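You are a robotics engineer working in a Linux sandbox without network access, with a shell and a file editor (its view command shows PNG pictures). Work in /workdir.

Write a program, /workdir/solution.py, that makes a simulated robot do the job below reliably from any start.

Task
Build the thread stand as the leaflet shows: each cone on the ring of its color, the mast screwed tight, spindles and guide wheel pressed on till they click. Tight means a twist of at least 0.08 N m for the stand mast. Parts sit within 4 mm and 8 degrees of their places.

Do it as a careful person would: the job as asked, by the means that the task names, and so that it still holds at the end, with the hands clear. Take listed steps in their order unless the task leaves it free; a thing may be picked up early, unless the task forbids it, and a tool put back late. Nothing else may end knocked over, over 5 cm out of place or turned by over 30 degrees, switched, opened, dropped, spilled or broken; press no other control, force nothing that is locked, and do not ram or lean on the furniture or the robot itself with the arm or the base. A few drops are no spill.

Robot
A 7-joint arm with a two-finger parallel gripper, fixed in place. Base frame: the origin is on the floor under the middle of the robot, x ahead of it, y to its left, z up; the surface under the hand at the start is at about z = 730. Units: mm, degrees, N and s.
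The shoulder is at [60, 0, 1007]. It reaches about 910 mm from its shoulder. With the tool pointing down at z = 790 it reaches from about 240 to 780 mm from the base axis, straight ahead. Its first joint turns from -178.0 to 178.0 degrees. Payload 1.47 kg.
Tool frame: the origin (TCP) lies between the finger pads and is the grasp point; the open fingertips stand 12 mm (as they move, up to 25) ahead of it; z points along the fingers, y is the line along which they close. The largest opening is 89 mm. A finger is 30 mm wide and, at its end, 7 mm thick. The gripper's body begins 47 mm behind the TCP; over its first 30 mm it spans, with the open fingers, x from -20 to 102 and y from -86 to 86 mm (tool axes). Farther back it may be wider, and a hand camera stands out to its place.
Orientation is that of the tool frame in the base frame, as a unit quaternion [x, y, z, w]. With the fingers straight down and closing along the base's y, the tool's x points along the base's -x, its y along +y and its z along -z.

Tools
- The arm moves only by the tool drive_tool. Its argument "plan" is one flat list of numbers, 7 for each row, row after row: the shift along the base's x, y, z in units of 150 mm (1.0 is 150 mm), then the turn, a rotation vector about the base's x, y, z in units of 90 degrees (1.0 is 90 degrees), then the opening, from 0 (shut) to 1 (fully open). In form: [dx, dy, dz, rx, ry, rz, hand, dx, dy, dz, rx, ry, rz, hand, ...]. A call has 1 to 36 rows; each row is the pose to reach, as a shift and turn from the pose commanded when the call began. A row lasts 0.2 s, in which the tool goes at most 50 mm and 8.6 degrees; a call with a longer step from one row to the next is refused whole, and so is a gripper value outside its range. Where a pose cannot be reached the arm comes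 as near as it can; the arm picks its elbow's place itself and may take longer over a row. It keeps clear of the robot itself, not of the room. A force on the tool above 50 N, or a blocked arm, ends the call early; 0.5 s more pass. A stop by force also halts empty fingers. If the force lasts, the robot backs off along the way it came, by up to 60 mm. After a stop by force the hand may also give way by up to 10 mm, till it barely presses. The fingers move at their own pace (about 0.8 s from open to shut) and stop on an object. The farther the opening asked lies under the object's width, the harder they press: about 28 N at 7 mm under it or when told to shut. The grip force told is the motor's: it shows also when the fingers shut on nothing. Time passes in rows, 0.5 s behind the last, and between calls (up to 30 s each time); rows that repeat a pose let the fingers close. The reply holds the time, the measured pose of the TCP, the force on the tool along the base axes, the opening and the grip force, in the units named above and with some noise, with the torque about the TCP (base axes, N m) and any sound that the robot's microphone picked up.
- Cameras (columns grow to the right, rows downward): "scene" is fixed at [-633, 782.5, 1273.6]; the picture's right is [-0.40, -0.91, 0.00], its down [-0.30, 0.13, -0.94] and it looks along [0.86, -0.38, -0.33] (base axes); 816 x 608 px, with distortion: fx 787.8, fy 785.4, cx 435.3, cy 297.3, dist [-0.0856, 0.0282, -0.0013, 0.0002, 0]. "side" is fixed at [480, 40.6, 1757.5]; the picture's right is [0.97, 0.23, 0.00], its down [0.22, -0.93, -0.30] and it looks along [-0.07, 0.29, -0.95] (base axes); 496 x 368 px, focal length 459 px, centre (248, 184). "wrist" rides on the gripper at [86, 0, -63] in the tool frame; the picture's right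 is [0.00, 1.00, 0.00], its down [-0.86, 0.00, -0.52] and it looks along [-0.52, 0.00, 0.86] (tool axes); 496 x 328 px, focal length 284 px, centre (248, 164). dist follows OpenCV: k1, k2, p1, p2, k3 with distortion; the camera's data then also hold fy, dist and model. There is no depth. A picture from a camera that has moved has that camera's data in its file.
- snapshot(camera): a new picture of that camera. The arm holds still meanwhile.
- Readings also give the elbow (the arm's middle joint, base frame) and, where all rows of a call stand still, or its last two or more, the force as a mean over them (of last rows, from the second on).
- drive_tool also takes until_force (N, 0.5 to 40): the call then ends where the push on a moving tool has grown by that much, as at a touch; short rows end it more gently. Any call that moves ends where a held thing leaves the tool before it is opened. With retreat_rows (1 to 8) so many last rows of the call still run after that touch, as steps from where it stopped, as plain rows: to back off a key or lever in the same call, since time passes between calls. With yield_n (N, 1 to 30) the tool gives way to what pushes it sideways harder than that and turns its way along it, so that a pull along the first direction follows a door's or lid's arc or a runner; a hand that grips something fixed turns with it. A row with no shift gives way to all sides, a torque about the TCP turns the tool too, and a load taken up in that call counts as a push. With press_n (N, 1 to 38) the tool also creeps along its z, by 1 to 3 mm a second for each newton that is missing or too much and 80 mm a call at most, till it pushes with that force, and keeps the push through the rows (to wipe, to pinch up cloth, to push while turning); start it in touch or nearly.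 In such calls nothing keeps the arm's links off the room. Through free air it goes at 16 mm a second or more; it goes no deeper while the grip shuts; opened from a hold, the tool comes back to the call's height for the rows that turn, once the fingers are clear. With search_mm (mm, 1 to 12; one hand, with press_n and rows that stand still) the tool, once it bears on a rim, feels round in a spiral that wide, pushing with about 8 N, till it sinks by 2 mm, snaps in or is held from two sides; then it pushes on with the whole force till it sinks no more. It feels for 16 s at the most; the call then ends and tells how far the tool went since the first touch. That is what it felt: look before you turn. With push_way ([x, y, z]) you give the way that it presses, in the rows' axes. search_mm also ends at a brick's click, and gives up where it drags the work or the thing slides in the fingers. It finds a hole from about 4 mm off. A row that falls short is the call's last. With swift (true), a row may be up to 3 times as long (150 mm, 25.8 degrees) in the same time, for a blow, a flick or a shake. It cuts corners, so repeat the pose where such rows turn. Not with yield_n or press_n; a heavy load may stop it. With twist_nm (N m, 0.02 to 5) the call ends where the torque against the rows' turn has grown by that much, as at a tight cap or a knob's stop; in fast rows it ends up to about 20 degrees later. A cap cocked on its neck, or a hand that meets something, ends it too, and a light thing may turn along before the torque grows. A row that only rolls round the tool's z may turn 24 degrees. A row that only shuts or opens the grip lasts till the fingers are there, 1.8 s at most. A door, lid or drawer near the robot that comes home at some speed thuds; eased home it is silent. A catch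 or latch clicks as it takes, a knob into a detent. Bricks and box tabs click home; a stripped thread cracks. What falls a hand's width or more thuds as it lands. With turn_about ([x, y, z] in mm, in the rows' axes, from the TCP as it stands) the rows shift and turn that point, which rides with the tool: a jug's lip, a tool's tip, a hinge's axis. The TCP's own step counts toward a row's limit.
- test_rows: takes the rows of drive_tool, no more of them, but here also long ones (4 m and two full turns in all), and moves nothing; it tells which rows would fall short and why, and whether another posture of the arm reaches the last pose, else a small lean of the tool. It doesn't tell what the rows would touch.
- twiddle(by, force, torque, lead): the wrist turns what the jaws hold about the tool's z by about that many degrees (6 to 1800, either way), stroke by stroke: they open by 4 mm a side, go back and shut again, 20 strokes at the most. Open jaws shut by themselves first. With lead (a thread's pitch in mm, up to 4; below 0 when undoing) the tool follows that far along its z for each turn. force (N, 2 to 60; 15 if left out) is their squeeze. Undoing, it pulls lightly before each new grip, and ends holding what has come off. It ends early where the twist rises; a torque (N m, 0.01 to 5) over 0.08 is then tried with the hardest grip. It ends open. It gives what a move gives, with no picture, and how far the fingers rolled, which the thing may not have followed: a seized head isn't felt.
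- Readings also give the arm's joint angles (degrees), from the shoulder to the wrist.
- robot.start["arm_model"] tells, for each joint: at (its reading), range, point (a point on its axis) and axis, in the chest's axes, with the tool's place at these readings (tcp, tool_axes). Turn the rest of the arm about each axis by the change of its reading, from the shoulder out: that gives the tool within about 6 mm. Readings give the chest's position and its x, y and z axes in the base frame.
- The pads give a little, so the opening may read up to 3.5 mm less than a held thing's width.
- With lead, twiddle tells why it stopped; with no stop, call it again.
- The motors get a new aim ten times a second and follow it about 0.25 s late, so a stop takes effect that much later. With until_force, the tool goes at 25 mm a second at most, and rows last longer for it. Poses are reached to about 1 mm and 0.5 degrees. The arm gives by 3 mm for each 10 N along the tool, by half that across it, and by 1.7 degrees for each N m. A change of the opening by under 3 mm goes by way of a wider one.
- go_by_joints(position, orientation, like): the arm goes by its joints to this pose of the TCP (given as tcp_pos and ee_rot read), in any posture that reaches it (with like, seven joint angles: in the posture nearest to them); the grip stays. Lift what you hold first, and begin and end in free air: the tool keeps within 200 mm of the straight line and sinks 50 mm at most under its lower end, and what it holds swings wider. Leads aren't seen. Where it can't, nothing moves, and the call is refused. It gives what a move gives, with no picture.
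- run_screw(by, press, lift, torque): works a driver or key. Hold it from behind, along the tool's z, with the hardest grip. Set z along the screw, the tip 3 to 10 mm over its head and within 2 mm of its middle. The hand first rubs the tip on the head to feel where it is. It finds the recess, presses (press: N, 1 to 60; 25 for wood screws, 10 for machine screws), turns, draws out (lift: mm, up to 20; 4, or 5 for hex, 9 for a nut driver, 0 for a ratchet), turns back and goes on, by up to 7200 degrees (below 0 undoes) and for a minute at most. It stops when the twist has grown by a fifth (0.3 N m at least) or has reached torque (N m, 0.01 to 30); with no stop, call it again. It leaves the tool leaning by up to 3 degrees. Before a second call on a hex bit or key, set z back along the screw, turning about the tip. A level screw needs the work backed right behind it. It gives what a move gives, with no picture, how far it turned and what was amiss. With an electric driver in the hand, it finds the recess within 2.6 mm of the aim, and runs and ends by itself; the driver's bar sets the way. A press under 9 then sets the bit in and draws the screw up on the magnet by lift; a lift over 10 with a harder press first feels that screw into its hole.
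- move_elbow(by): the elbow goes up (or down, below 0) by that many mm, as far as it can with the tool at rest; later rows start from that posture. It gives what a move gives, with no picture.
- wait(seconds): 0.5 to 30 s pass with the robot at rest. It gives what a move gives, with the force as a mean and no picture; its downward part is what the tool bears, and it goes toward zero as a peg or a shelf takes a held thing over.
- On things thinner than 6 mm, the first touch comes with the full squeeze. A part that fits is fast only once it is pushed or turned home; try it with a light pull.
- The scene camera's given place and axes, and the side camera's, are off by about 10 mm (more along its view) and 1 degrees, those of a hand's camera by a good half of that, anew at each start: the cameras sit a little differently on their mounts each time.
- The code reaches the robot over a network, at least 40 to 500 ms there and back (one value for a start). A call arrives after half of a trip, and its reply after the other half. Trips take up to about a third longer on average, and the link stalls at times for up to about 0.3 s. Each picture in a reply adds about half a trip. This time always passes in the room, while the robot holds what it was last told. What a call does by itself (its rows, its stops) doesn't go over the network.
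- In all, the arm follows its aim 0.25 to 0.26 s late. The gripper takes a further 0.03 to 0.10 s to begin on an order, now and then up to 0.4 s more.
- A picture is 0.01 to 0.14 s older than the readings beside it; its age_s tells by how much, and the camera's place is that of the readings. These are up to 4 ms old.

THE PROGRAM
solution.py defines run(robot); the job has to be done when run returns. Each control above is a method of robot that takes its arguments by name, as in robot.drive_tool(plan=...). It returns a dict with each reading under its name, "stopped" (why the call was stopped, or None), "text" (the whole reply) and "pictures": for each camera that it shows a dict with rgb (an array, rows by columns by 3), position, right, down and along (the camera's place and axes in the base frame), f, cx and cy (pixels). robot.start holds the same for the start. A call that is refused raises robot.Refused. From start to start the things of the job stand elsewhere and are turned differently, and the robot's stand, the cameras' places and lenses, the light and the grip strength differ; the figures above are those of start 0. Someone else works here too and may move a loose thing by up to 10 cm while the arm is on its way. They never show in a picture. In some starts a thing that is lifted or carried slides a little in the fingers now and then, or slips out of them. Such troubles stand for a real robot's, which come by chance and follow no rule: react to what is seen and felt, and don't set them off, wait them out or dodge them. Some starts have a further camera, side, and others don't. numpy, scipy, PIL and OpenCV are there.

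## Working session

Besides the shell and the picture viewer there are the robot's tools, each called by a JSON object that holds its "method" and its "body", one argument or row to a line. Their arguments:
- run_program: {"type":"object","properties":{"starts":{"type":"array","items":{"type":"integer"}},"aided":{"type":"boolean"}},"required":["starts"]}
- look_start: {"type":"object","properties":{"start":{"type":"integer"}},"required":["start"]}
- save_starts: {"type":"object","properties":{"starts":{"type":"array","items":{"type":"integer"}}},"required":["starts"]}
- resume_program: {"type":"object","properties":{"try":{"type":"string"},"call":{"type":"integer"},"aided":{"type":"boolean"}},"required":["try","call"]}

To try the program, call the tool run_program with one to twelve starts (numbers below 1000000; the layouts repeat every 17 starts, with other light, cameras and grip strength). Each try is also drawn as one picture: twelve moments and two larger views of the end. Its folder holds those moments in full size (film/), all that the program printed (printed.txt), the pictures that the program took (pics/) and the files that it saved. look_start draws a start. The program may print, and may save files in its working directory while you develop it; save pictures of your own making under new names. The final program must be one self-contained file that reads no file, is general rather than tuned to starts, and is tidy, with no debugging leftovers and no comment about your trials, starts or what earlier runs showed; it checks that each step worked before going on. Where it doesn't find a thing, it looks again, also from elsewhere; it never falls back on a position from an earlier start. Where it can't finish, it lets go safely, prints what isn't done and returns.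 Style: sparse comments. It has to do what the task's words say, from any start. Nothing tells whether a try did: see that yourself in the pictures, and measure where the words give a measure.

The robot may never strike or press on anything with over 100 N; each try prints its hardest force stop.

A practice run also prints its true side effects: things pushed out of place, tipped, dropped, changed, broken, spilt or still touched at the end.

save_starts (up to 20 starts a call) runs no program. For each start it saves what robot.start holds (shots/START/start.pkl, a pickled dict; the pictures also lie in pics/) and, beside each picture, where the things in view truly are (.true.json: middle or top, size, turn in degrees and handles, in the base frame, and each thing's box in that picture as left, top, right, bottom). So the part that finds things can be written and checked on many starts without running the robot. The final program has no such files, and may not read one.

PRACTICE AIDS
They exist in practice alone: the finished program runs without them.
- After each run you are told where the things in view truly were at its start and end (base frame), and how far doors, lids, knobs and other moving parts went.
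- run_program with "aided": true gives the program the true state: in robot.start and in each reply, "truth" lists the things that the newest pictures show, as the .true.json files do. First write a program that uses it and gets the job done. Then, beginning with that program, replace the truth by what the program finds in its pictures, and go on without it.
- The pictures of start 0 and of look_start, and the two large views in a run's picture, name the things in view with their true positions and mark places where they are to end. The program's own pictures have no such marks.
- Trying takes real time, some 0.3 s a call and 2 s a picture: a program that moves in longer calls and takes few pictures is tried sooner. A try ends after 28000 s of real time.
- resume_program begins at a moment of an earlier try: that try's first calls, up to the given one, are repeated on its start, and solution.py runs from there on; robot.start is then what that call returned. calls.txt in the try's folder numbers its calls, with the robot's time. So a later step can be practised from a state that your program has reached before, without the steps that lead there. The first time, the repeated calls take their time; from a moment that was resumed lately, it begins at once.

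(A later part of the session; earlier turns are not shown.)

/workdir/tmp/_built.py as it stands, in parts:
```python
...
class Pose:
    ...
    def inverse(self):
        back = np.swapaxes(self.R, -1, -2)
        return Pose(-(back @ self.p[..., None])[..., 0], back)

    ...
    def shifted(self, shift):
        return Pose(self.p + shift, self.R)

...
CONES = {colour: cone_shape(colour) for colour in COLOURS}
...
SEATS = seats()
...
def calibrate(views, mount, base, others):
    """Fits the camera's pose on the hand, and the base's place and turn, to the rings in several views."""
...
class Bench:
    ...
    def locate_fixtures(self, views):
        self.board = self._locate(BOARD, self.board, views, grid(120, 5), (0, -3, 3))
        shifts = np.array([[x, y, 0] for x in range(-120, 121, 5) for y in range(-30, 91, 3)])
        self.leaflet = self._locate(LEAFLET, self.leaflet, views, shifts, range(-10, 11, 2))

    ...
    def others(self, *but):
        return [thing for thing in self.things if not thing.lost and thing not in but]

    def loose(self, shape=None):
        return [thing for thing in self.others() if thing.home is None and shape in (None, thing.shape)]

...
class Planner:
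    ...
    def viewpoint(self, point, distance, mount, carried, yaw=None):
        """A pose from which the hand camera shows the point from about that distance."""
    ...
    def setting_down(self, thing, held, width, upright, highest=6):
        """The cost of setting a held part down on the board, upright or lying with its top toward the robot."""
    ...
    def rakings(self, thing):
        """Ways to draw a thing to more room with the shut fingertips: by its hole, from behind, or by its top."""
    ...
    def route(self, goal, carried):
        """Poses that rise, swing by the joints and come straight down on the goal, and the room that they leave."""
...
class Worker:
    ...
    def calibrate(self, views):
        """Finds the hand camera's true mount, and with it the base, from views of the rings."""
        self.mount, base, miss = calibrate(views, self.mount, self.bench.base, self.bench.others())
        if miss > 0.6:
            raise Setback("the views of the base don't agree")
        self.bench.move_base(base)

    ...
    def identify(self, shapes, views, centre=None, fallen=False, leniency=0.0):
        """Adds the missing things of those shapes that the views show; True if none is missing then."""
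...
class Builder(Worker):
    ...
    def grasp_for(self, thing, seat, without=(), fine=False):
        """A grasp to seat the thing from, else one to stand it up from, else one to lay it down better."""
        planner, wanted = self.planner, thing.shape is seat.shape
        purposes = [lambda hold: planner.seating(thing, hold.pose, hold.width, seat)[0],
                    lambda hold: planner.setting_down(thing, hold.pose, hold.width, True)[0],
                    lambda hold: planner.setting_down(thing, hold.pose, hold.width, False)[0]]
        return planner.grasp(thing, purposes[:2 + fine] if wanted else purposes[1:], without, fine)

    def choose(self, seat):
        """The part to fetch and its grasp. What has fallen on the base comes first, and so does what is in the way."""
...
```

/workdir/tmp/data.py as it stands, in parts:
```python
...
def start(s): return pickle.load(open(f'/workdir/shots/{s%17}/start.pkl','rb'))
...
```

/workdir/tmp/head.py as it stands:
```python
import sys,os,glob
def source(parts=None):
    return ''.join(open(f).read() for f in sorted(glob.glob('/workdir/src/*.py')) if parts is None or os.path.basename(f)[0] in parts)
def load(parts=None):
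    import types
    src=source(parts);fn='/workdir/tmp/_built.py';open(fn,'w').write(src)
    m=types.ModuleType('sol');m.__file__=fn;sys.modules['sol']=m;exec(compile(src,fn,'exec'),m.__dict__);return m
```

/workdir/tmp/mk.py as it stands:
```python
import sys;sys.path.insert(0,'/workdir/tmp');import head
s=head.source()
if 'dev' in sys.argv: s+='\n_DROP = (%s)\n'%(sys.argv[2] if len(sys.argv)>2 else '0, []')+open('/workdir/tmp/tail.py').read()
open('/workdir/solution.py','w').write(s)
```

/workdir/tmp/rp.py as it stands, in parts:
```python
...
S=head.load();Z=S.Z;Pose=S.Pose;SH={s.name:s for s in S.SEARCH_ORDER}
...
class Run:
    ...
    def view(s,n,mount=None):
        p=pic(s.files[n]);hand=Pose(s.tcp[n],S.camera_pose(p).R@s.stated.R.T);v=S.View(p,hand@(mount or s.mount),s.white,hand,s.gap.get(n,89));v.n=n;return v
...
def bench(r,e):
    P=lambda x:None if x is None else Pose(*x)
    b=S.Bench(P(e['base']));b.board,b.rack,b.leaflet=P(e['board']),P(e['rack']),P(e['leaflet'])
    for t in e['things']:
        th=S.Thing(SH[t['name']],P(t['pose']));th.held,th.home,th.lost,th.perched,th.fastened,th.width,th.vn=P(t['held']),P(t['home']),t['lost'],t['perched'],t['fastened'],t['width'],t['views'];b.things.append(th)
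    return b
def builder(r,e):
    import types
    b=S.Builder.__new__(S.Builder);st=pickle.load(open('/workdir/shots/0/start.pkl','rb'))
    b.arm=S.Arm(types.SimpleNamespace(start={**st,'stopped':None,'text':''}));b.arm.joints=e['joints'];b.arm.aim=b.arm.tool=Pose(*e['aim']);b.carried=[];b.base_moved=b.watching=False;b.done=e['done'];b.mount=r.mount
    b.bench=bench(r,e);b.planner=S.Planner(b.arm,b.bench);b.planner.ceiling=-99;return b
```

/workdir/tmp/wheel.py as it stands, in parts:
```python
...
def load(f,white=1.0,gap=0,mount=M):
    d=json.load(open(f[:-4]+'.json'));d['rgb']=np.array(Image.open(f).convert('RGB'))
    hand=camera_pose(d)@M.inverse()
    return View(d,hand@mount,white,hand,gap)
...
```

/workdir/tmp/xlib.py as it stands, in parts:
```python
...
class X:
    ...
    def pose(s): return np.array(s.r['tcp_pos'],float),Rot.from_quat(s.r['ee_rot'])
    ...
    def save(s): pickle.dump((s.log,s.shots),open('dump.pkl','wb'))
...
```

View /workdir/runs/040_start2041/film.png

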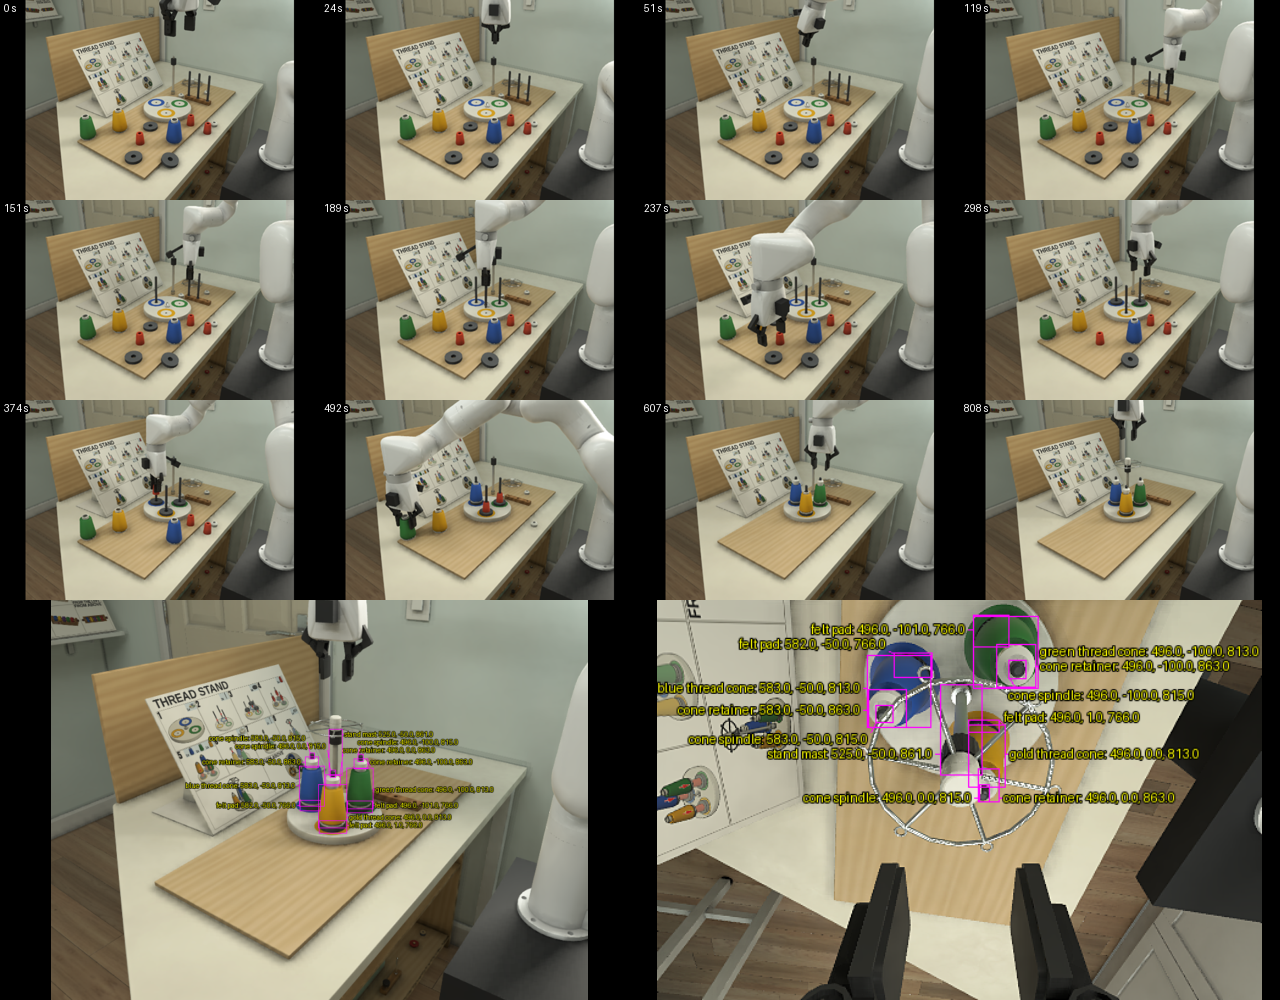

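```bash
cd /workdir && free -m | head -2; sed -n 148,182p runs/040_start2041/calls.txt | tr '\n' ';'; python3 - <<'EOF'
import json,numpy as np
from PIL import Image,ImageDraw
ims=[]
for n in (160,166,170,179,185,189):
    f=f'/workdir/runs/040_start2041/pics/{n:03d}_wrist'
    d=json.load(open(f+'.json'));print(n,np.round(d['position']),np.round(d['along'],2))
    im=Image.open(f+'.png').convert('RGB');ImageDraw.Draw(im).text((4,4),str(n),fill=(255,0,0));ims.append(np.array(im))
Image.fromarray(np.vstack([np.hstack(ims[:3]),np.hstack(ims[3:])])).save('/workdir/tmp/o.jpg',quality=88)
EOF
cat src/e_plans.py
```

```text
               total        used        free      shared  buff/cache   available
Mem:            3984         353        3504          13         364        3631
148 279.3 s drive_tool;149 280.0 s test_rows;150 283.2 s drive_tool;151 283.5 s snapshot;152 285.7 s drive_tool;153 288.6 s drive_tool;154 291.4 s drive_tool;155 292.8 s drive_tool;156 294.4 s drive_tool;157 294.7 s snapshot;158 298.3 s test_rows;159 302.7 s drive_tool;160 303.0 s snapshot;161 307.3 s test_rows;162 309.3 s drive_tool;163 311.7 s drive_tool;164 313.3 s drive_tool;165 315.1 s drive_tool;166 318.3 s drive_tool;167 318.7 s test_rows;168 323.2 s drive_tool;169 324.4 s go_by_joints;170 324.8 s test_rows;171 330.0 s drive_tool;172 330.3 s snapshot;173 332.5 s drive_tool;174 335.3 s drive_tool;175 338.1 s drive_tool;176 339.6 s drive_tool;177 341.2 s drive_tool;178 341.5 s snapshot;179 342.9 s test_rows;180 345.7 s drive_tool;181 346.1 s snapshot;182 348.0 s test_rows;160 [ 540. -126.  992.] [ 0.26  0.45 -0.85]
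166 [ 540. -125.  984.] [ 0.26  0.44 -0.86]
170 [569.  15. 903.] [ 0.    0.52 -0.85]
179 [ 473. -185.  992.] [ 0.13  0.5  -0.86]
185 [ 474. -183.  984.] [ 0.13  0.49 -0.86]
189 [377. 185. 915.] [-0.26  0.13 -0.96]


DOWN = np.diag([-1.0, 1, -1])
POLE_PLACE, POLE_RADIUS, FOREARM_RADIUS = (-105.0, 204.0), 40.0, 60.0
# In the board's frame: the table's backboard along y, and the wall along x.
BACKBOARD, WALL = 405.0, 560.0
Hold = collections.namedtuple("Hold", "cost pose width")
Grasp = collections.namedtuple("Grasp", "cost tool width opening")


def from_pole(points):
    return np.hypot(points[..., 0] - POLE_PLACE[0], points[..., 1] - POLE_PLACE[1]) - POLE_RADIUS


def forearm(joint_points):
    wrist, elbow = joint_points[:, 4:5], joint_points[:, 3:4]
    return wrist + np.array([[0], [0.2], [0.4]]) * (elbow - wrist)


class Room:
    """The room beside each point, for whatever comes to it straight from above."""

    CELL, SPAN = 2.0, np.array([700, 500])
    LEVELS = np.r_[-11:39:2, 39:320:5]

    def __init__(self, bench, things, ceiling=-99):
        self.bench = bench
        x, y = np.meshgrid(*(np.arange(-span, span + 1, self.CELL) for span in self.SPAN))
        cells = bench.board.at(np.dstack([x, y, np.zeros_like(x)]))
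        along, behind, _ = np.moveaxis((cells - bench.leaflet.p) @ frame(Z, bench.leaflet.R[:, 0]), -1, 0)
        slope = np.radians(LEAFLET_SLOPE)
        card = np.minimum(behind * np.tan(slope), LEAFLET_LENGTH * np.sin(slope))
        heights = np.maximum(np.where((abs(along) < LEAFLET_HALF + 4) & (behind > -4), card, -99), ceiling)
        heights[y > BACKBOARD], heights[x > WALL] = 300, np.inf
        for points in [bench.base.at(STUD)] + [thing.points for thing in things]:
            points = bench.board.local(points)
            np.maximum.at(heights, self._cells(points), points[:, 2] + BALL)
        self.sides = np.empty((len(self.LEVELS), *heights.shape), np.uint8)
        for sides, level in zip(self.sides, self.LEVELS):
            cells_apart = cv2.distanceTransform((heights < level).astype(np.uint8), cv2.DIST_L2, 5)
            sides[:] = np.minimum(cells_apart, 127) * self.CELL + 0.5

    def _cells(self, points):
        index = np.round((np.clip(points[..., :2], -self.SPAN, self.SPAN) + self.SPAN) / self.CELL).astype(int)
        return index[..., 1], index[..., 0]

    def clearance(self, points, radii, under=2.0, pole=True):
        """The least room beside each row of balls, with so much kept free under them."""
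        local = self.bench.board.local(points)
        layers = np.maximum(np.searchsorted(self.LEVELS, local[..., 2] - radii - under, "right") - 1, 0)
        sides = self.sides[(layers, *self._cells(local))] - BALL
        if pole:
            sides = np.minimum(sides, from_pole(points))
        over_floor = points[..., 2] - radii - self.bench.floor(points, under)
        return np.where(over_floor.min(axis=-1) > 0.6 * under, (sides - radii).min(axis=-1), -BALL)

    def crowding(self, tools, gap, under=2.0):
        """What the lack of room costs for the hand at each pose; infinite where it doesn't fit."""
        balls = hand_balls(round(gap))
        clear = self.clearance(tools.at(balls[:, :3]), balls[:, 3], under)
        return np.where(clear > 1.5, np.maximum(14 / np.maximum(clear, 1.5) - 1, 0), np.inf)

    def arm_clearance(self, joint_points):
        """The room beside the forearm; the robot itself steers it past its own pole."""
        return self.clearance(forearm(joint_points), FOREARM_RADIUS, under=10, pole=False)


@functools.lru_cache(maxsize=None)
def holds(shape, fine):
    """The ways a part can lie between the fingers, as its pose in the tool's frame, the best first."""
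    found, heights = [], np.linspace(0, shape.height, 200)
    depths, asides = ((14, 8, 5, 3, 1.5), (0, 6, -6, 11, -11)) if fine else ((14, 8, 3), (0, 10, -10))
    for lean, (rank, grip), depth, aside in itertools.product(
            range(-150, 151, 5 if fine else 15), enumerate(shape.grips), depths, asides):
        R = turn(Y * lean) @ DOWN
        axis = np.outer(heights - grip, R[:, 2]) + [aside, 0, -depth]
        width = 2 * shape.radius_at(heights[(abs(axis[:, 0]) < 15) & (axis[:, 2] < 0) & (axis[:, 2] > -40)]).max()
        pose = Pose([aside, 0, fingertip(width) - depth] - R[:, 2] * grip, R)
        cost = abs(lean) / 15 + 1.5 * (lean != 0) + 0.5 * rank + 3 / depth + abs(aside) / 7
        found.append(Hold(cost + (0 if pitch_shows(shape, pose) else 5), pose, width))
    return sorted(found, key=lambda hold: hold.cost)


def spins(pose, step):
    return pose @ Pose(R=turn(np.outer(np.arange(0, 360, step), Z)))


def opening_for(width, spare=18):
    return min(width + spare, FULL_OPENING)


def letting_go(shape, width):
    """The opening with which the fingers come up clear of the part's head."""
    return opening_for(max(width, shape.head), 14)


def cheapest(costs, choices):
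    index = int(np.argmin(costs))
    return float(costs[index]), choices[index]


class Planner:
    """Chooses where the hand goes to look, grip, seat and set down, and its way there."""

    def __init__(self, arm, bench):
        self.arm, self.bench = arm, bench
        self.ceiling, self.barred, self.used_spots, self._rooms = MAST.height + 10, [], [], {}

    def bar(self, tool, reach):
        """Rules out poses over and under this one, to within so many mm and degrees."""
        self.barred.append((tool, reach))

    def room(self, *without):
        things = self.bench.others(*without)
        key = np.concatenate([[self.ceiling], self.bench.leaflet.p] + [thing.pose.p for thing in things]).tobytes()
        if key not in self._rooms:
            self._rooms = {**dict(list(self._rooms.items())[-1:]), key: Room(self.bench, things, self.ceiling)}
        return self._rooms[key]

    def may_fit(self, tools, gap):
        """A quick test that rules out poses in which the hand is in the floor or far out of reach."""
        corners = tools.at(hand_corners(round(gap)))
        return (corners[..., 2] > self.bench.floor(corners)).all(axis=1) & self.arm.chain.may_reach(tools)

    def strain(self, tools, room, costs, lift=0.0):
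        """Adds what the arm's posture costs; infinite where a pose, or one so much above it, is out of reach."""
        costs = np.array(costs, float)
        for tool, reach in self.barred if len(costs) else ():
            apart = np.c_[(tools.p - tool.p)[:, :2], turn_between(tool.R, tools.R)]
            costs[np.linalg.norm(apart, axis=1) < reach] = np.inf
        if len(open_ones := np.flatnonzero(np.isfinite(costs))):
            tools = tools[open_ones]
            joints, points, reached = self.arm.chain.solve(tools)
            beside_pole = from_pole(forearm(points)).min(axis=1) - FOREARM_RADIUS
            reached &= (room.arm_clearance(points) > 10) & (beside_pole > 0)
            if lift and reached.any():
                _, points, reached_above = self.arm.chain.solve(tools.shifted(Z * lift))
                reached &= reached_above & (room.arm_clearance(points) > 10)
            awkward = ramp(abs(joints[:, 6]), 120, 165) + 2 * ramp(abs(joints[:, 5]), 25, 0) + ramp(joints[:, 3], 55, 38)
            awkward += 3 * ramp(beside_pole, 50, 0)
            travel = np.abs(joints - self.arm.joints).max(axis=1) / 150
            costs[open_ones] += np.where(reached, angle(tools.axis, -Z) / 40 + awkward + travel, np.inf)
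        return costs

    def viewpoint(self, point, distance, mount, carried, yaw=None):
        """A pose from which the hand camera shows the point from about that distance."""
        outward = unit((point - self.arm.chain.shoulder) * [1, 1, 0])
        tools, costs = [], []
        for tilt, spin, extra in itertools.product(range(0, 51, 10), range(-150, 151, 30), (0, 50, 100, 170)):
            R = turn(np.cross(outward, Z) * tilt) @ turn(Z * (bearing(outward) + 180 + spin)) @ DOWN
            ray = R @ mount.R @ unit(np.array([0, -0.2, 1]))
            tools.append(Pose(point - ray * (distance + extra) - R @ mount.p, R))
            costs.append(angle(ray, -Z) / 20 + extra / 25 + (0 if yaw is None else abs(spin - yaw) / 15))
        tools, room, balls = Pose.batch(tools), self.room(*carried), self.moving_balls(carried)
        clear = room.clearance(tools.at(balls[:, :3]), balls[:, 3], under=20)
        return cheapest(self.strain(tools, room, np.where(clear > 20, costs, np.inf)), tools)

    def grasp(self, thing, purposes, without=(), fine=False):
        """The best grasp for the first purpose that can be served; a purpose gives a cost for a hold."""
        around, whole = self.room(thing, *without), self.room(*without)
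        turns, under = spins(Pose(thing.pose.p, frame(thing.pose.axis, Z)), 15), 1.0 if fine else 2.0

        @functools.lru_cache(maxsize=None)
        def best_with(hold):
            tools = turns @ hold.pose.inverse()
            tools = tools[self.may_fit(tools, hold.width)]
            costs = around.crowding(tools, hold.width, under)
            tools, costs = tools[np.isfinite(costs)], costs[np.isfinite(costs)]
            if not len(tools):
                return None
            openings = [opening_for(hold.width, spare) for spare in (18, 10)]
            open_costs = np.array([around.crowding(tools, gap, under) + 0.3 * whole.crowding(tools, gap, under) + extra
                                   for gap, extra in zip(openings, (0, 0.6))])
            costs = self.strain(tools, around, (costs + open_costs.min(axis=0)) / 2, lift=40)
            index = costs.argmin()
            return Grasp(hold.cost + costs[index], tools[index], hold.width, openings[open_costs[:, index].argmin()])

        for purpose in purposes:
            least, best, failures = np.inf, None, collections.Counter()
            for hold in holds(thing.shape, fine):
                lean = round(hold.pose.axis[0], 3), round(hold.pose.axis[2], 3)
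                if hold.cost + 2 < least and failures[lean] < 6 and (grasp := best_with(hold)) and grasp.cost < least:
                    cost = grasp.cost + purpose(hold)
                    failures[lean] += np.isinf(cost)
                    if cost < least:
                        least, best = cost, grasp._replace(cost=cost)
            if best:
                return best
        return None

    def hover(self, grasp):
        """A pose short of the grasp from which the camera shows the part well."""
        tools = Pose.batch([grasp.tool.shifted(Z * up - grasp.tool.axis * back)
                            for back, up in ((75, 0), (65, 25), (50, 55), (25, 85), (0, 110))])
        room = self.room()
        return cheapest(self.strain(tools, room, room.crowding(tools, grasp.opening, 12) + range(len(tools))), tools)

    def seating(self, thing, held, width, seat):
        """The cost of seating a part so held, its turn about its post, and how far over its home it is let go."""
        room, period = self.room(thing), thing.shape.period
        tools = spins(self.bench.base @ seat.home, period) @ held.inverse()
        costs = self.strain(tools, room, np.zeros(len(tools)), lift=seat.entry + 45)
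        best = np.inf, 0, 0
        for drop in range(0, seat.drop + 1, 3):
            usable = np.flatnonzero(costs + drop / 40 < best[0])
            if len(usable):
                lifted = tools[usable].shifted(Z * drop)
                crowding = room.crowding(lifted, width) + room.crowding(lifted, letting_go(thing.shape, width))
                cost, index = cheapest(costs[usable] + crowding / 2 + drop / 40, usable)
                best = min(best, (cost, index * period, drop))
        return best

    def free_spots(self, thing):
        """Roomy places on the board, within easy reach and away from those that were used lately."""
        room, reach = self.room(thing), BOARD_HALF - max(thing.shape.radius + 12, 40)
        local = grid(BOARD_HALF[0], 15)
        spots = self.bench.board.at(local[(np.abs(local[:, :2]) < reach).all(axis=1)])
        spots = spots[self.bench.floor(spots, thing.shape.size / 2 + 8) < self.bench.board.p[2] + 1]
        free = room.clearance(spots[:, None] + Z * 5, 0.0)
        merit = np.minimum(free, 90) - np.maximum(abs(np.linalg.norm(spots[:, :2], axis=1) - 550) - 80, 0) / 2
        chosen = []
        for index in np.argsort(-merit):
            if len(chosen) < 6 and free[index] > thing.shape.radius + 10 and all(
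                    norm((spots[index] - spot)[:2]) > 50 for spot in chosen + self.used_spots[-2:]):
                chosen.append(spots[index])
        return chosen

    def setting_down(self, thing, held, width, upright, highest=6):
        """The cost of setting a held part down on the board, upright or lying with its top toward the robot."""
        shape, room = thing.shape, self.room(thing)
        leans = [lean for lean in shape.leans if 80 < lean < 100]
        if shape is SPINDLE if upright else not leans:
            return np.inf, None
        poses, costs = [], []
        for (rank, spot), yaw in itertools.product(enumerate(self.free_spots(thing)), range(0, 360, 15)):
            for lean in [0] if upright else [leans[0], -leans[0]]:
                poses.append(resting(shape, leaning(lean, yaw), spot, spot[2]))
                costs.append(rank / 4 + (0 if upright else angle(poses[-1].axis, -spot * [1, 1, 0]) / 25))
        if not poses:
            return np.inf, None
        poses, costs = Pose.batch(poses), np.array(costs)
        costs[room.clearance(poses.shifted(Z * 2).at(shape.balls[::3, :3]), BALL) < 8] = np.inf
        for drop in range(0, highest + 1, 3):
            tools = poses.shifted(Z * drop) @ held.inverse()
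            usable = np.isfinite(costs) & self.may_fit(tools, width)
            if usable.any():
                crowding = room.crowding(tools[usable], width) + room.crowding(tools[usable], letting_go(shape, width))
                cost, tool = cheapest(self.strain(tools[usable], room, costs[usable] + crowding / 2, 40), tools[usable])
                if np.isfinite(cost):
                    return cost + drop, tool
        return np.inf, None

    def rakings(self, thing):
        """Ways to draw a thing to more room with the shut fingertips: by its hole, from behind, or by its top."""
        shape, points, ways = thing.shape, thing.points, heading(np.arange(0, 360, 15))
        paths = points + Z * 2.5 + (np.arange(8, 41, 8)[:, None, None] * ways)[:, :, None]
        free = self.room(thing).clearance(paths, BALL, under=0)
        merits = np.minimum(free, 3).sum(axis=0) + np.minimum(free[-1], 60) / 4
        merits += 10 * self.bench.on_base(thing) * ways @ unit(thing.middle - self.bench.base.p)
        ways = ways[np.argsort(-merits)[:6]]
        hole = thing.pose.at(Z * shape.height * (thing.pose.tilt < 90))
        top = points[points[:, 2] > points[:, 2].max() - 1].mean(axis=0) + Z * BALL
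        tries = [(hole, way, True, 45) for way in ways if shape.height < 50 and abs(thing.pose.axis[2]) > 0.7]
        tries += [(points[np.argmax(points @ (0.3 * Z - way))] - way * back - Z * 4, way, False, 0)
                  for way in ways for back in (12, 20)]
        tries += [(spot, way, True, 0) for way in ways for spot in (top, *(top + circle(0, shape.radius * 0.6, 4)[0]))]
        return filter(None, (self._raking(thing, *each) for each in tries))

    def _raking(self, thing, spot, way, pressing, roll):
        room = self.room(thing)
        R = np.array([leaning(tilt, bearing(way) + yaw) @ turn(Z * spin) @ DOWN for tilt, yaw, spin
                      in itertools.product(range(30 * bool(roll), 61, 15), range(0, 360, 15), range(roll, 360, 90))])
        lowest = R @ (np.sign(-R[:, 2].round(3)) * [15, 7, 0] + Z * fingertip(0))[..., None]
        tools = Pose(spot - lowest[..., 0], R)
        costs = self.strain(tools, room, (room if pressing else self.room()).crowding(tools, 0), lift=40)
        tools, costs = tools[np.isfinite(costs)], costs[np.isfinite(costs)]
        for shift in np.outer((45, 28) if len(costs) else (), way):
            along = costs + sum(room.crowding(tools.shifted(shift * share), 0) for share in (0.3, 0.6, 1))
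            cost, tool = cheapest(self.strain(tools.shifted(shift), room, along), tools)
            if np.isfinite(cost):
                return tool, shift, pressing
        return None

    def moving_balls(self, carried):
        balls = [hand_balls(round(max(self.arm.gap, self.arm.opening)))]
        balls += [np.c_[thing.held.at(thing.shape.balls[::2, :3]), thing.shape.balls[::2, 3]] for thing in carried]
        return np.vstack(balls)

    def route(self, goal, carried):
        """Poses that rise, swing by the joints and come straight down on the goal, and the room that they leave."""
        chain, room, balls = self.arm.chain, self.room(*carried), self.moving_balls(carried)
        rises, legs = np.arange(0, 301, 20), []
        for end in (self.arm.aim, goal):
            joints, points, reached = chain.solve(Pose.batch([end.shifted(Z * rise) for rise in rises]))
            reached &= room.arm_clearance(points) > 5
            count = len(rises) if reached[1:].all() else reached[1:].argmin() + 1
            legs.append((joints[:count], (end.at(balls[:, :3])[:, 2] - balls[:, 3]).min() + rises[:count]))
        legs[0][0][:, 6] = self.arm.joints[6] + wrap(legs[0][0][:, 6] - self.arm.joints[6])
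        lowest = max(lows[0] for _, lows in legs)
        if norm((goal.p - self.arm.aim.p)[:2]) > 90:
            lowest = max(lowest, self.bench.board.p[2] + CONES["blue"].height + 20)
        best = -np.inf, None
        for arch, level in itertools.product((0, 7, 16), lowest + np.arange(0, 241, 24)):
            up, down = (min(np.searchsorted(lows, level - 0.1), len(lows) - 1) for _, lows in legs)
            tools, points = self._swing(legs[0][0][up], legs[1][0][down], arch)
            clear = min(room.clearance(tools.at(balls[:, :3]), balls[:, 3], under=12).min(),
                        room.arm_clearance(points).min())
            if clear > best[0]:
                start, end = self.arm.aim.shifted(Z * rises[up]), goal.shifted(Z * rises[down])
                rows = (straight(self.arm.aim, start) + [start]) * bool(up) + list(tools)[3:-1:3]
                best = clear, rows + [end] + ([end] + straight(end, goal)) * bool(down) + [goal]
            if clear > 18:
                break
        return best

    def _swing(self, first, last, arch):
        """Poses a third of a row apart between two postures, with the arm raised by the arch midway."""
        def postures(shares):
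            raised = arch * np.sin(np.pi * shares) ** 0.7
            return first + np.outer(shares, last - first) + np.outer(raised, [0, -1, 0, 0, 0, 1, 0])

        shares = np.linspace(0, 0.9999, 60)
        tools = self.arm.chain.forward(postures(shares))[0]
        turns = Rotation.from_matrix(tools.R[1:] @ tools.R[:-1].transpose(0, 2, 1)).magnitude()
        steps = np.maximum(np.linalg.norm(np.diff(tools.p, axis=0), axis=1) / 43, np.degrees(turns) / 7.5)
        rows = np.r_[0, np.cumsum(steps + 1e-6)]
        shares = np.interp(np.linspace(0, rows[-1], 3 * int(rows[-1]) + 4), rows, shares)
        return self.arm.chain.forward(postures(shares))[::2]
```

View /workdir/tmp/o.jpg

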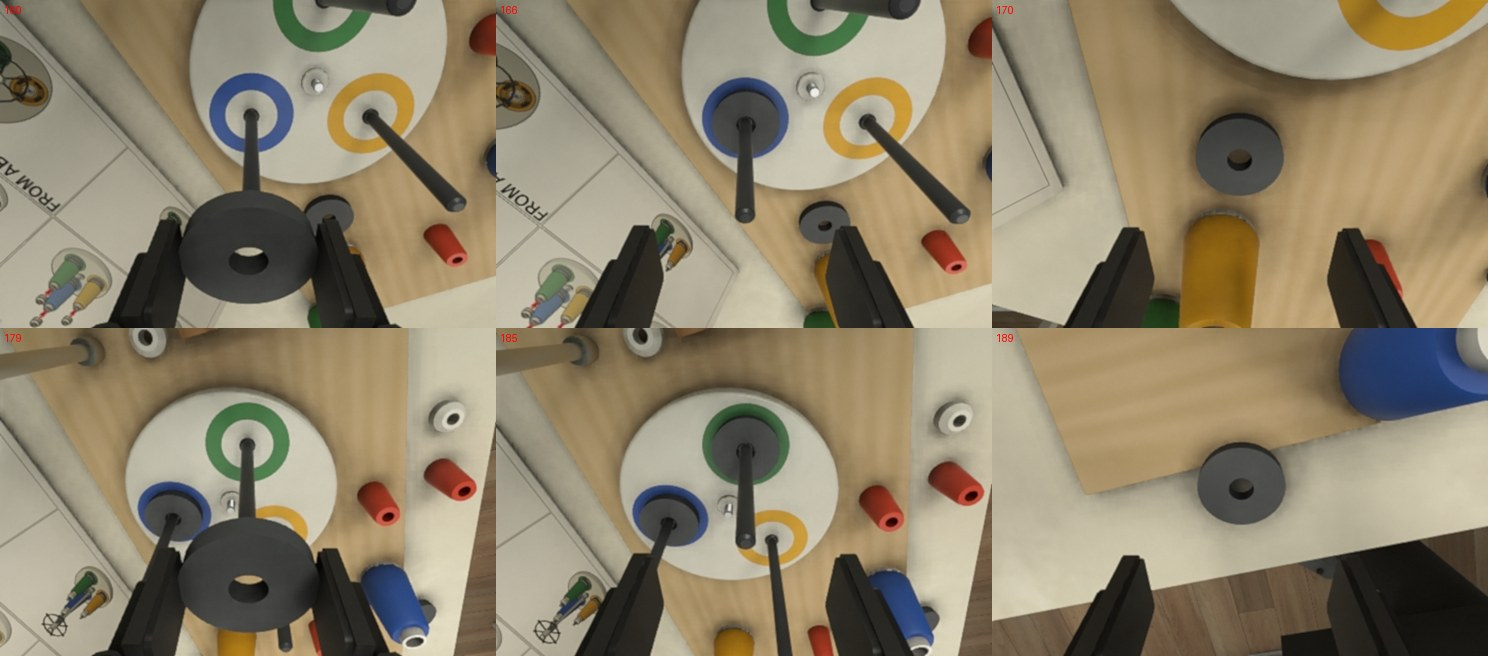

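```bash
cd /workdir && cp solution.py tmp/clean_09f73adf.py; sed -n 108,136p runs/040_start2041/calls.txt | tr '\n' ';'; python3 - <<'EOF'
import json,numpy as np
from PIL import Image,ImageDraw
ims=[]
for n in (129,141,151):
    f=f'/workdir/runs/040_start2041/pics/{n:03d}_wrist'
    d=json.load(open(f+'.json'));print(n,np.round(d['position']),np.round(d['along'],2))
    im=Image.open(f+'.png').convert('RGB');ImageDraw.Draw(im).text((4,4),str(n),fill=(255,0,0));ims.append(np.array(im))
Image.fromarray(np.hstack(ims)).save('/workdir/tmp/o.jpg',quality=88)
EOF
cat tmp/rp.py | head -60; cat tmp/tail.py | head -50
```

```text
108 208.7 s test_rows;109 210.5 s drive_tool;110 212.7 s drive_tool;111 213.7 s drive_tool;112 215.2 s drive_tool;113 216.8 s drive_tool;114 218.8 s drive_tool;115 219.3 s test_rows;116 221.9 s drive_tool;117 222.2 s snapshot;118 222.9 s test_rows;119 225.9 s drive_tool;120 226.2 s snapshot;121 226.9 s test_rows;122 230.5 s drive_tool;123 230.8 s snapshot;124 233.3 s test_rows;125 237.0 s drive_tool;126 237.3 s snapshot;127 239.3 s test_rows;128 241.9 s drive_tool;129 244.1 s drive_tool;130 246.2 s drive_tool;131 248.0 s drive_tool;132 248.6 s test_rows;133 253.2 s drive_tool;134 253.6 s snapshot;135 255.8 s drive_tool;136 258.6 s drive_tool;129 [523. 181. 904.] [-0.14 -0.5  -0.86]
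141 [ 594.  196. 1055.] [-0.17 -0.48 -0.86]
151 [518. 268. 902.] [-0.51  0.   -0.86]
import sys;sys.path.insert(0,'/workdir/tmp')
import head,json,glob,re,cv2,numpy as np,pickle,os
np.set_printoptions(precision=1,suppress=True,linewidth=200)
S=head.load();Z=S.Z;Pose=S.Pose;SH={s.name:s for s in S.SEARCH_ORDER}
def pic(f):
    d=json.load(open(f.replace('.png','.json')));d['rgb']=cv2.imread(f)[...,::-1].copy()
    for a,b in(('f','fx'),('f','focal')):
        if a not in d and b in d: d[a]=d[b]
    return d
class Run:
    def __init__(s,name):
        s.dir='/workdir/runs/'+name;s.files=sorted(glob.glob(s.dir+'/pics/*_wrist.png'),key=lambda f:int(os.path.basename(f).split('_')[0]))
        s.trace=open(s.dir+'/trace.txt').read().split('\n');s.gap={};gap=89;s.tcp={};last=None
        for l in s.trace:
            if m:=re.search(r' gap ([\d.]+) J3',l): gap=float(m.group(1))
            if m:=re.search(r'\[([-\d.]+), ([-\d.]+), ([-\d.]+)\] F',l): last=np.array(m.groups(),float)
            if m:=re.search(r'  pic (\d+) ',l): s.gap[int(m.group(1))]=gap;s.tcp[int(m.group(1))]=last
        s.ev=pickle.load(open(s.dir+'/events.pkl','rb')) if os.path.exists(s.dir+'/events.pkl') else None
        if s.ev: s.stated=Pose(*s.ev['stated']);s.mount=Pose(*s.ev['mount']);s.white=s.ev['white'];return
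        st=pickle.load(open('/workdir/shots/%d/start.pkl'%(int(name.split('start')[1])%17),'rb'))
        s.stated=Pose(st['tcp_pos'],S.Chain(st).tool.R).inverse()@S.camera_pose(st['pictures']['wrist'])
        l=[l for l in s.trace if 'calibrated' in l][-1];a,b=[np.array(x.split(),float) for x in re.findall(r'\[([^\]]*)\]',l)[:2]]
        s.mount=Pose(s.stated.at(a),S.turn(b)@s.stated.R);s.white=1.
    def view(s,n,mount=None):
        p=pic(s.files[n]);hand=Pose(s.tcp[n],S.camera_pose(p).R@s.stated.R.T);v=S.View(p,hand@(mount or s.mount),s.white,hand,s.gap.get(n,89));v.n=n;return v
def draw(view,items,scale=2,crop=None):
    im=cv2.resize(np.clip(view.rgb,0,255).astype(np.uint8),None,fx=scale,fy=scale,interpolation=cv2.INTER_CUBIC)[...,::-1].copy()
    for shape,pose,col in items:
        for q in view.project(shape.outline(pose,view.camera.p)[0]): cv2.circle(im,tuple(np.round(((q+.5)*scale-.5)*16).astype(int)),16,col,-1,cv2.LINE_AA,4)
    if crop is not None:
        c=((view.project(crop[0])+.5)*scale).astype(int);r=crop[1]*scale;im=cv2.copyMakeBorder(im,r,r,r,r,cv2.BORDER_CONSTANT);c=c.clip(0,np.array(im.shape[1::-1])-2*r);im=im[c[1]:c[1]+2*r,c[0]:c[0]+2*r]
    return im
def held(x,z,lean): return Pose([x,0,z],S.frame(np.array([np.sin(np.radians(lean)),0,-np.cos(np.radians(lean))])))

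def bench(r,e):
    P=lambda x:None if x is None else Pose(*x)
    b=S.Bench(P(e['base']));b.board,b.rack,b.leaflet=P(e['board']),P(e['rack']),P(e['leaflet'])
    for t in e['things']:
        th=S.Thing(SH[t['name']],P(t['pose']));th.held,th.home,th.lost,th.perched,th.fastened,th.width,th.vn=P(t['held']),P(t['home']),t['lost'],t['perched'],t['fastened'],t['width'],t['views'];b.things.append(th)
    return b
def builder(r,e):
    import types
    b=S.Builder.__new__(S.Builder);st=pickle.load(open('/workdir/shots/0/start.pkl','rb'))
    b.arm=S.Arm(types.SimpleNamespace(start={**st,'stopped':None,'text':''}));b.arm.joints=e['joints'];b.arm.aim=b.arm.tool=Pose(*e['aim']);b.carried=[];b.base_moved=b.watching=False;b.done=e['done'];b.mount=r.mount
    b.bench=bench(r,e);b.planner=S.Planner(b.arm,b.bench);b.planner.ceiling=-99;return b


# ---- development tail
import pickle as _pk, traceback as _tb, time as _time
_log = open('trace.txt', 'w')
_clock = [0.0, 0, 0]
def _say(*a):
    _log.write('%6.1f #%d ' % (_clock[0], _clock[1]) + ' '.join(str(x) for x in a) + '\n'); _log.flush()
def _f(p):
    return '[%.1f %.1f %.1f] tilt %.1f@%d' % (*p.p, p.tilt, bearing(p.axis))
def _h(p):
    return '[%.1f %.1f %.1f] lean %.1f' % (*p.p, np.degrees(np.arctan2(p.axis[0], -p.axis[2])))
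_B, _dropped, _rng, _chosen = [], set(), None, None
def _drops(start):
    global _rng, _chosen
    if _chosen is None:
        _rng = np.random.default_rng(int(start['pictures']['wrist']['rgb'].sum()))
        _chosen = {i for i in _DROP[1] if _rng.random() < _DROP[0]}
    return _chosen
class _Proxy:
    def __init__(s, r): s.r, s.start, s.Refused = r, r.start, r.Refused
    def __getattr__(s, name):
        def call(**k):
            who = '<'.join([f.name for f in _tb.extract_stack() if f.name not in ('call', 'inner', '<listcomp>', '<genexpr>')][::-1][:4])
            if name == 'drive_tool' and who.startswith('follow<travel<deliver') and _B and _B[0].carried and _B[0].done not in _dropped:
                _dropped.add(_B[0].done)
                if _B[0].done in _drops(s.start):
                    rows = np.reshape(k['plan'], (-1, 7)); cut = int(_rng.integers(1, len(rows) + 1)); rows = rows[:cut].copy()
                    hand = rows[0, 6]; rows[max(cut - 2, 0):, 6] = min(1, (_B[0].carried[0].width + 30) / 89)
                    rows = np.vstack([rows, rows[-1:], rows[-1:]])[:36]
                    s.r.drive_tool(plan=rows.ravel().tolist()); _clock[1] += 1
                    out = dict(s.r.drive_tool(plan=[0] * 6 + [hand] + [0] * 6 + [hand])); out['stopped'] = 'the held thing left the tool'
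                    _clock[1] += 1
                    _say('DROPPED', _B[0].carried[0].shape.name, 'row', cut, 'of', len(k['plan']) // 7, out['tcp_pos'], out['finger_gap'])
                    return out
            try: out = getattr(s.r, name)(**k)
            except s.Refused as e:
                _say('  REFUSED', name, e); raise
            _clock[1] += 1; _clock[0] = out.get('clock', _clock[0]) or _clock[0]
            if name == 'snapshot': _clock[2] += 1; _say('  pic', _clock[2], who)
            elif name == 'test_rows':
                if 'would fall short' in out: _say('  TEST', out.get('text', '')[:400])
            else:
                heard = [l for l in out['text'].split('\n') if 'heard' in l or 'reach' in l]
                _say('  ', name[:5], len(k.get('plan', [])) // 7, {a: b for a, b in k.items() if a not in ('plan', 'push_way', 'position', 'orientation', 'like')} or '', who, out['tcp_pos'], 'F', out['contact_force'], 'gap', out['finger_gap'], 'J3 %d J7 %d' % (out['joint angles'][2], out['joint angles'][6]), out['stopped'] or '', heard or '')
            return out
        return call
def _hook(cls, name, after, before=None):
    old = getattr(cls, name)
    def inner(s, *a, **k):
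```

View /workdir/tmp/o.jpg

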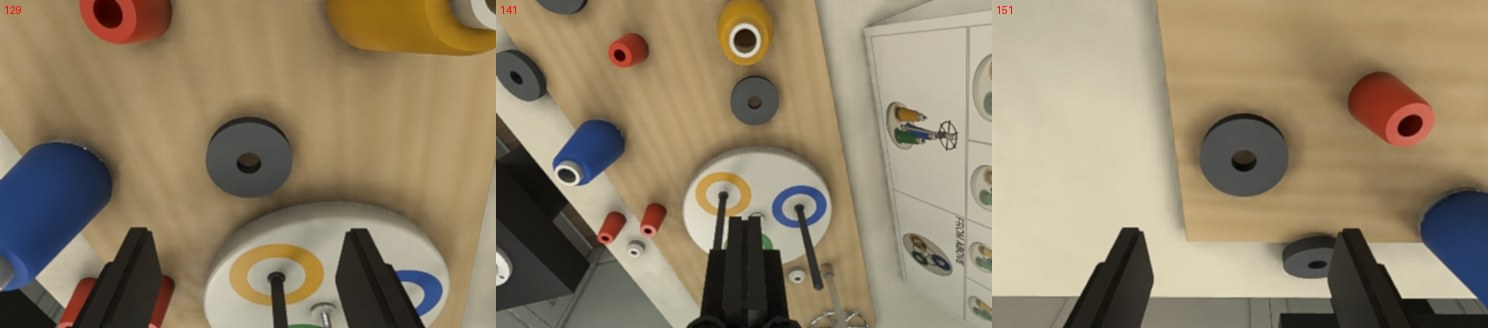

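```bash
cd /workdir && cat > solution.py <<'EOF'
def run(robot):
    print(robot.start["stopped"], robot.start["text"][:700])
EOF
```

```text
(no output)
```

{"method": "resume_program", "body": {
  "try": "040_start2041",
  "call": 112
}}

```text
start 2041: the program ran to its end; ended at 215 s after 0 calls; force stops 1, the hardest at 50 N; side effects: none; picture: runs/041_start2041/film.png
truly, at the start (base frame, mm): felt pad middle [434.0, 266.0, 746.0], turned -3.0 degrees; cone holder middle [318.0, -11.0, 750.0], turned -85.0 degrees; gold thread cone middle [584.0, 172.0, 783.0], turned -52.0 degrees; cone retainer middle [463.0, -299.0, 748.0], turned -155.0 degrees; felt pad middle [338.0, 207.0, 742.0], turned -69.0 degrees; cone holder middle [470.0, 192.0, 761.0], turned 135.0 degrees; green thread cone middle [642.0, 270.0, 783.0], turned 146.0 degrees; cone retainer middle [318.0, -71.0, 737.0], turned 180.0 degrees; felt pad middle [500.0, 97.0, 746.0], turned -90.0 degrees; cone holder middle [389.0, -9.0, 761.0], turned -155.0 degrees; blue thread cone middle [384.0, 114.0, 783.0], turned 57.0 degrees; cone retainer middle [547.0, -197.0, 748.0], turned -180.0 degrees; cone spindle middle [508.0, -200.0, 810.0], turned -90.0 degrees; cone spindle middle [460.0, -200.0, 810.0], turned -90.0 degrees; cone spindle middle [412.0, -200.0, 810.0], turned -90.0 degrees; stand mast middle [595.0, -200.0, 836.0], turned -90.0 degrees
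truly, at the end (base frame, mm): felt pad middle [434.0, 266.0, 746.0], turned -3.0 degrees; cone holder middle [318.0, -11.0, 750.0], turned -85.0 degrees; gold thread cone middle [584.0, 172.0, 783.0], turned -52.0 degrees; cone retainer middle [463.0, -299.0, 748.0], turned -155.0 degrees; felt pad middle [338.0, 207.0, 742.0], turned -69.0 degrees; cone holder middle [470.0, 192.0, 761.0], turned 135.0 degrees; green thread cone middle [642.0, 270.0, 783.0], turned 146.0 degrees; cone retainer middle [318.0, -71.0, 737.0], turned 180.0 degrees; felt pad middle [569.0, 101.0, 746.0], turned -89.0 degrees; cone holder middle [389.0, -9.0, 761.0], turned -155.0 degrees; blue thread cone middle [384.0, 114.0, 783.0], turned 57.0 degrees; cone retainer middle [547.0, -197.0, 748.0], turned -180.0 degrees; cone spindle middle [496.0, -100.0, 815.0], turned -75.0 degrees; cone spindle middle [496.0, 0.0, 815.0], turned -91.0 degrees; cone spindle middle [583.0, -50.0, 815.0], turned -45.0 degrees; stand mast middle [595.0, -200.0, 836.0], turned -90.0 degrees
stopped in row 1: the force on the tool passed its limit at 50 N (the readings are from after the stop); the commanded pose is now the measured one clock: 215.2
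tcp_pos: [498.0, 96.5, 766.3]
ee_rot: [0.794, 0.608, 0.003, 0.002]
contact_force: [0.1, -0.3, 1.9]
mean force: [0.78, -2.03, 8.55]
torque: [-0.04, 0.02, 0.06]
finger_gap: 19.9
grasp_force: 0.2
joint angles: [-3.7, 17.4, 15.5, 133.6, -9.5, 29.6, -55.5]
elbow: [195.1, 5.1, 1273.4]
joints allow a turn about the tool's z of: [280.0, -150.0]
chest position: [-0.1, -0.1, 1007.0]
chest axes: [[1.0, 0.0, 0.0001], [0.0, 1.0, 0.0], [-0.0001, 0.0, 1.0]]
stops so far: 1, the hardest at 50 N
stopped in row 1: the force on the tool passed its limit at 50 N (the readings are from after the stop); the commanded pose is now the measured one
```

```bash
cd /workdir && cp tmp/clean_09f73adf.py solution.py && md5sum solution.py
```

```text
09f73adf9ae0346fc314f6670939aafe  solution.py
```

```bash
cd /workdir/tmp && export OMP_NUM_THREADS=1 OPENBLAS_NUM_THREADS=1 && cat > t64.py <<'EOF'
from rp import *
import resource,time,hashlib
def m(t): print(t,resource.getrusage(0).ru_maxrss//1024,'MB',round(time.process_time(),1),'s',flush=True)
m('import')
r=Run('037_start1123');e=[e for e in r.ev['events']][0] if 'events' in r.ev else None
if e is None: print(r.ev.keys())
b=builder(r,e);b.bench.things=[];b.bench.rack=None
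views=[r.view(n) for n in range(2,16)];m('views')
b.bench.locate_fixtures(views);m('fixtures')
print(b.identify(S.SEARCH_ORDER,views[:12]));m('identify')
out=[t.pose.p for t in b.bench.things]
S.calibrate(views,b.mount,b.bench.base,b.bench.others());m('calibrate')
c,p=b.planner.viewpoint(b.bench.base.p,170,b.mount,[],90);out.append(p.p);m('viewpoint')
for seat in S.SEATS[::3]:
    t,g=b.choose(seat);out.append(g.tool.p);c,poses=b.planner.route(g.tool.shifted(Z*60),[]);out.append(poses[len(poses)//2].p)
m('choose')
t=b.bench.loose(S.CONES['blue'])[0];g=b.grasp_for(t,S.SEATS[9]);c,p=b.planner.setting_down(t,g.tool.inverse()@t.pose,g.width,False);out.append(p.p);m('setdown')
x=next(b.planner.rakings(b.bench.loose(S.RETAINER)[0]));out.append(x[0].p);m('rake')
b.bench.things=[t for t in b.bench.things if t.shape is not S.PAD];b.identify([S.PAD],views[3:12],fallen=True);out+=[t.pose.p for t in b.bench.things];m('fallen')
print(hashlib.md5(np.array(out).round(3).tobytes()).hexdigest())
EOF
python3 t64.py
```

```text
import 91 MB 0.5 s
dict_keys(['list', 'stated', 'mount', 'white'])Traceback (most recent call last):
  File "/workdir/tmp/t64.py", line 7, in <module>
    b=builder(r,e);b.bench.things=[];b.bench.rack=None
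  File "/workdir/tmp/rp.py", line 44, in builder
    b.arm=S.Arm(types.SimpleNamespace(start={**st,'stopped':None,'text':''}));b.arm.joints=e['joints'];b.arm.aim=b.arm.tool=Pose(*e['aim']);b.carried=[];b.base_moved=b.watching=False;b.done=e['done'];b.mount=r.mount
                                                                                           ~^^^^^^^^^^
TypeError: 'NoneType' object is not subscriptable
```

```bash
cd /workdir/tmp && export OMP_NUM_THREADS=1 OPENBLAS_NUM_THREADS=1 && sed -i "s/e=\[e for e in r.ev\['events'\]\]\[0\] if 'events' in r.ev else None/e=r.ev['list'][0]/" t64.py && python3 t64.py
```

```text
import 91 MB 0.4 s
views 129 MB 0.5 s
fixtures 167 MB 2.5 s
True
identify 242 MB 23.9 s
calibrate 242 MB 24.2 s
viewpoint 302 MB 24.6 s
choose 340 MB 27.4 sTraceback (most recent call last):
  File "/workdir/tmp/t64.py", line 17, in <module>
    t=b.bench.loose(S.CONES['blue'])[0];g=b.grasp_for(t,S.SEATS[9]);c,p=b.planner.setting_down(t,g.tool.inverse()@t.pose,g.width,False);out.append(p.p);m('setdown')
                                                                                                                                                   ^^^
AttributeError: 'NoneType' object has no attribute 'p'
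```

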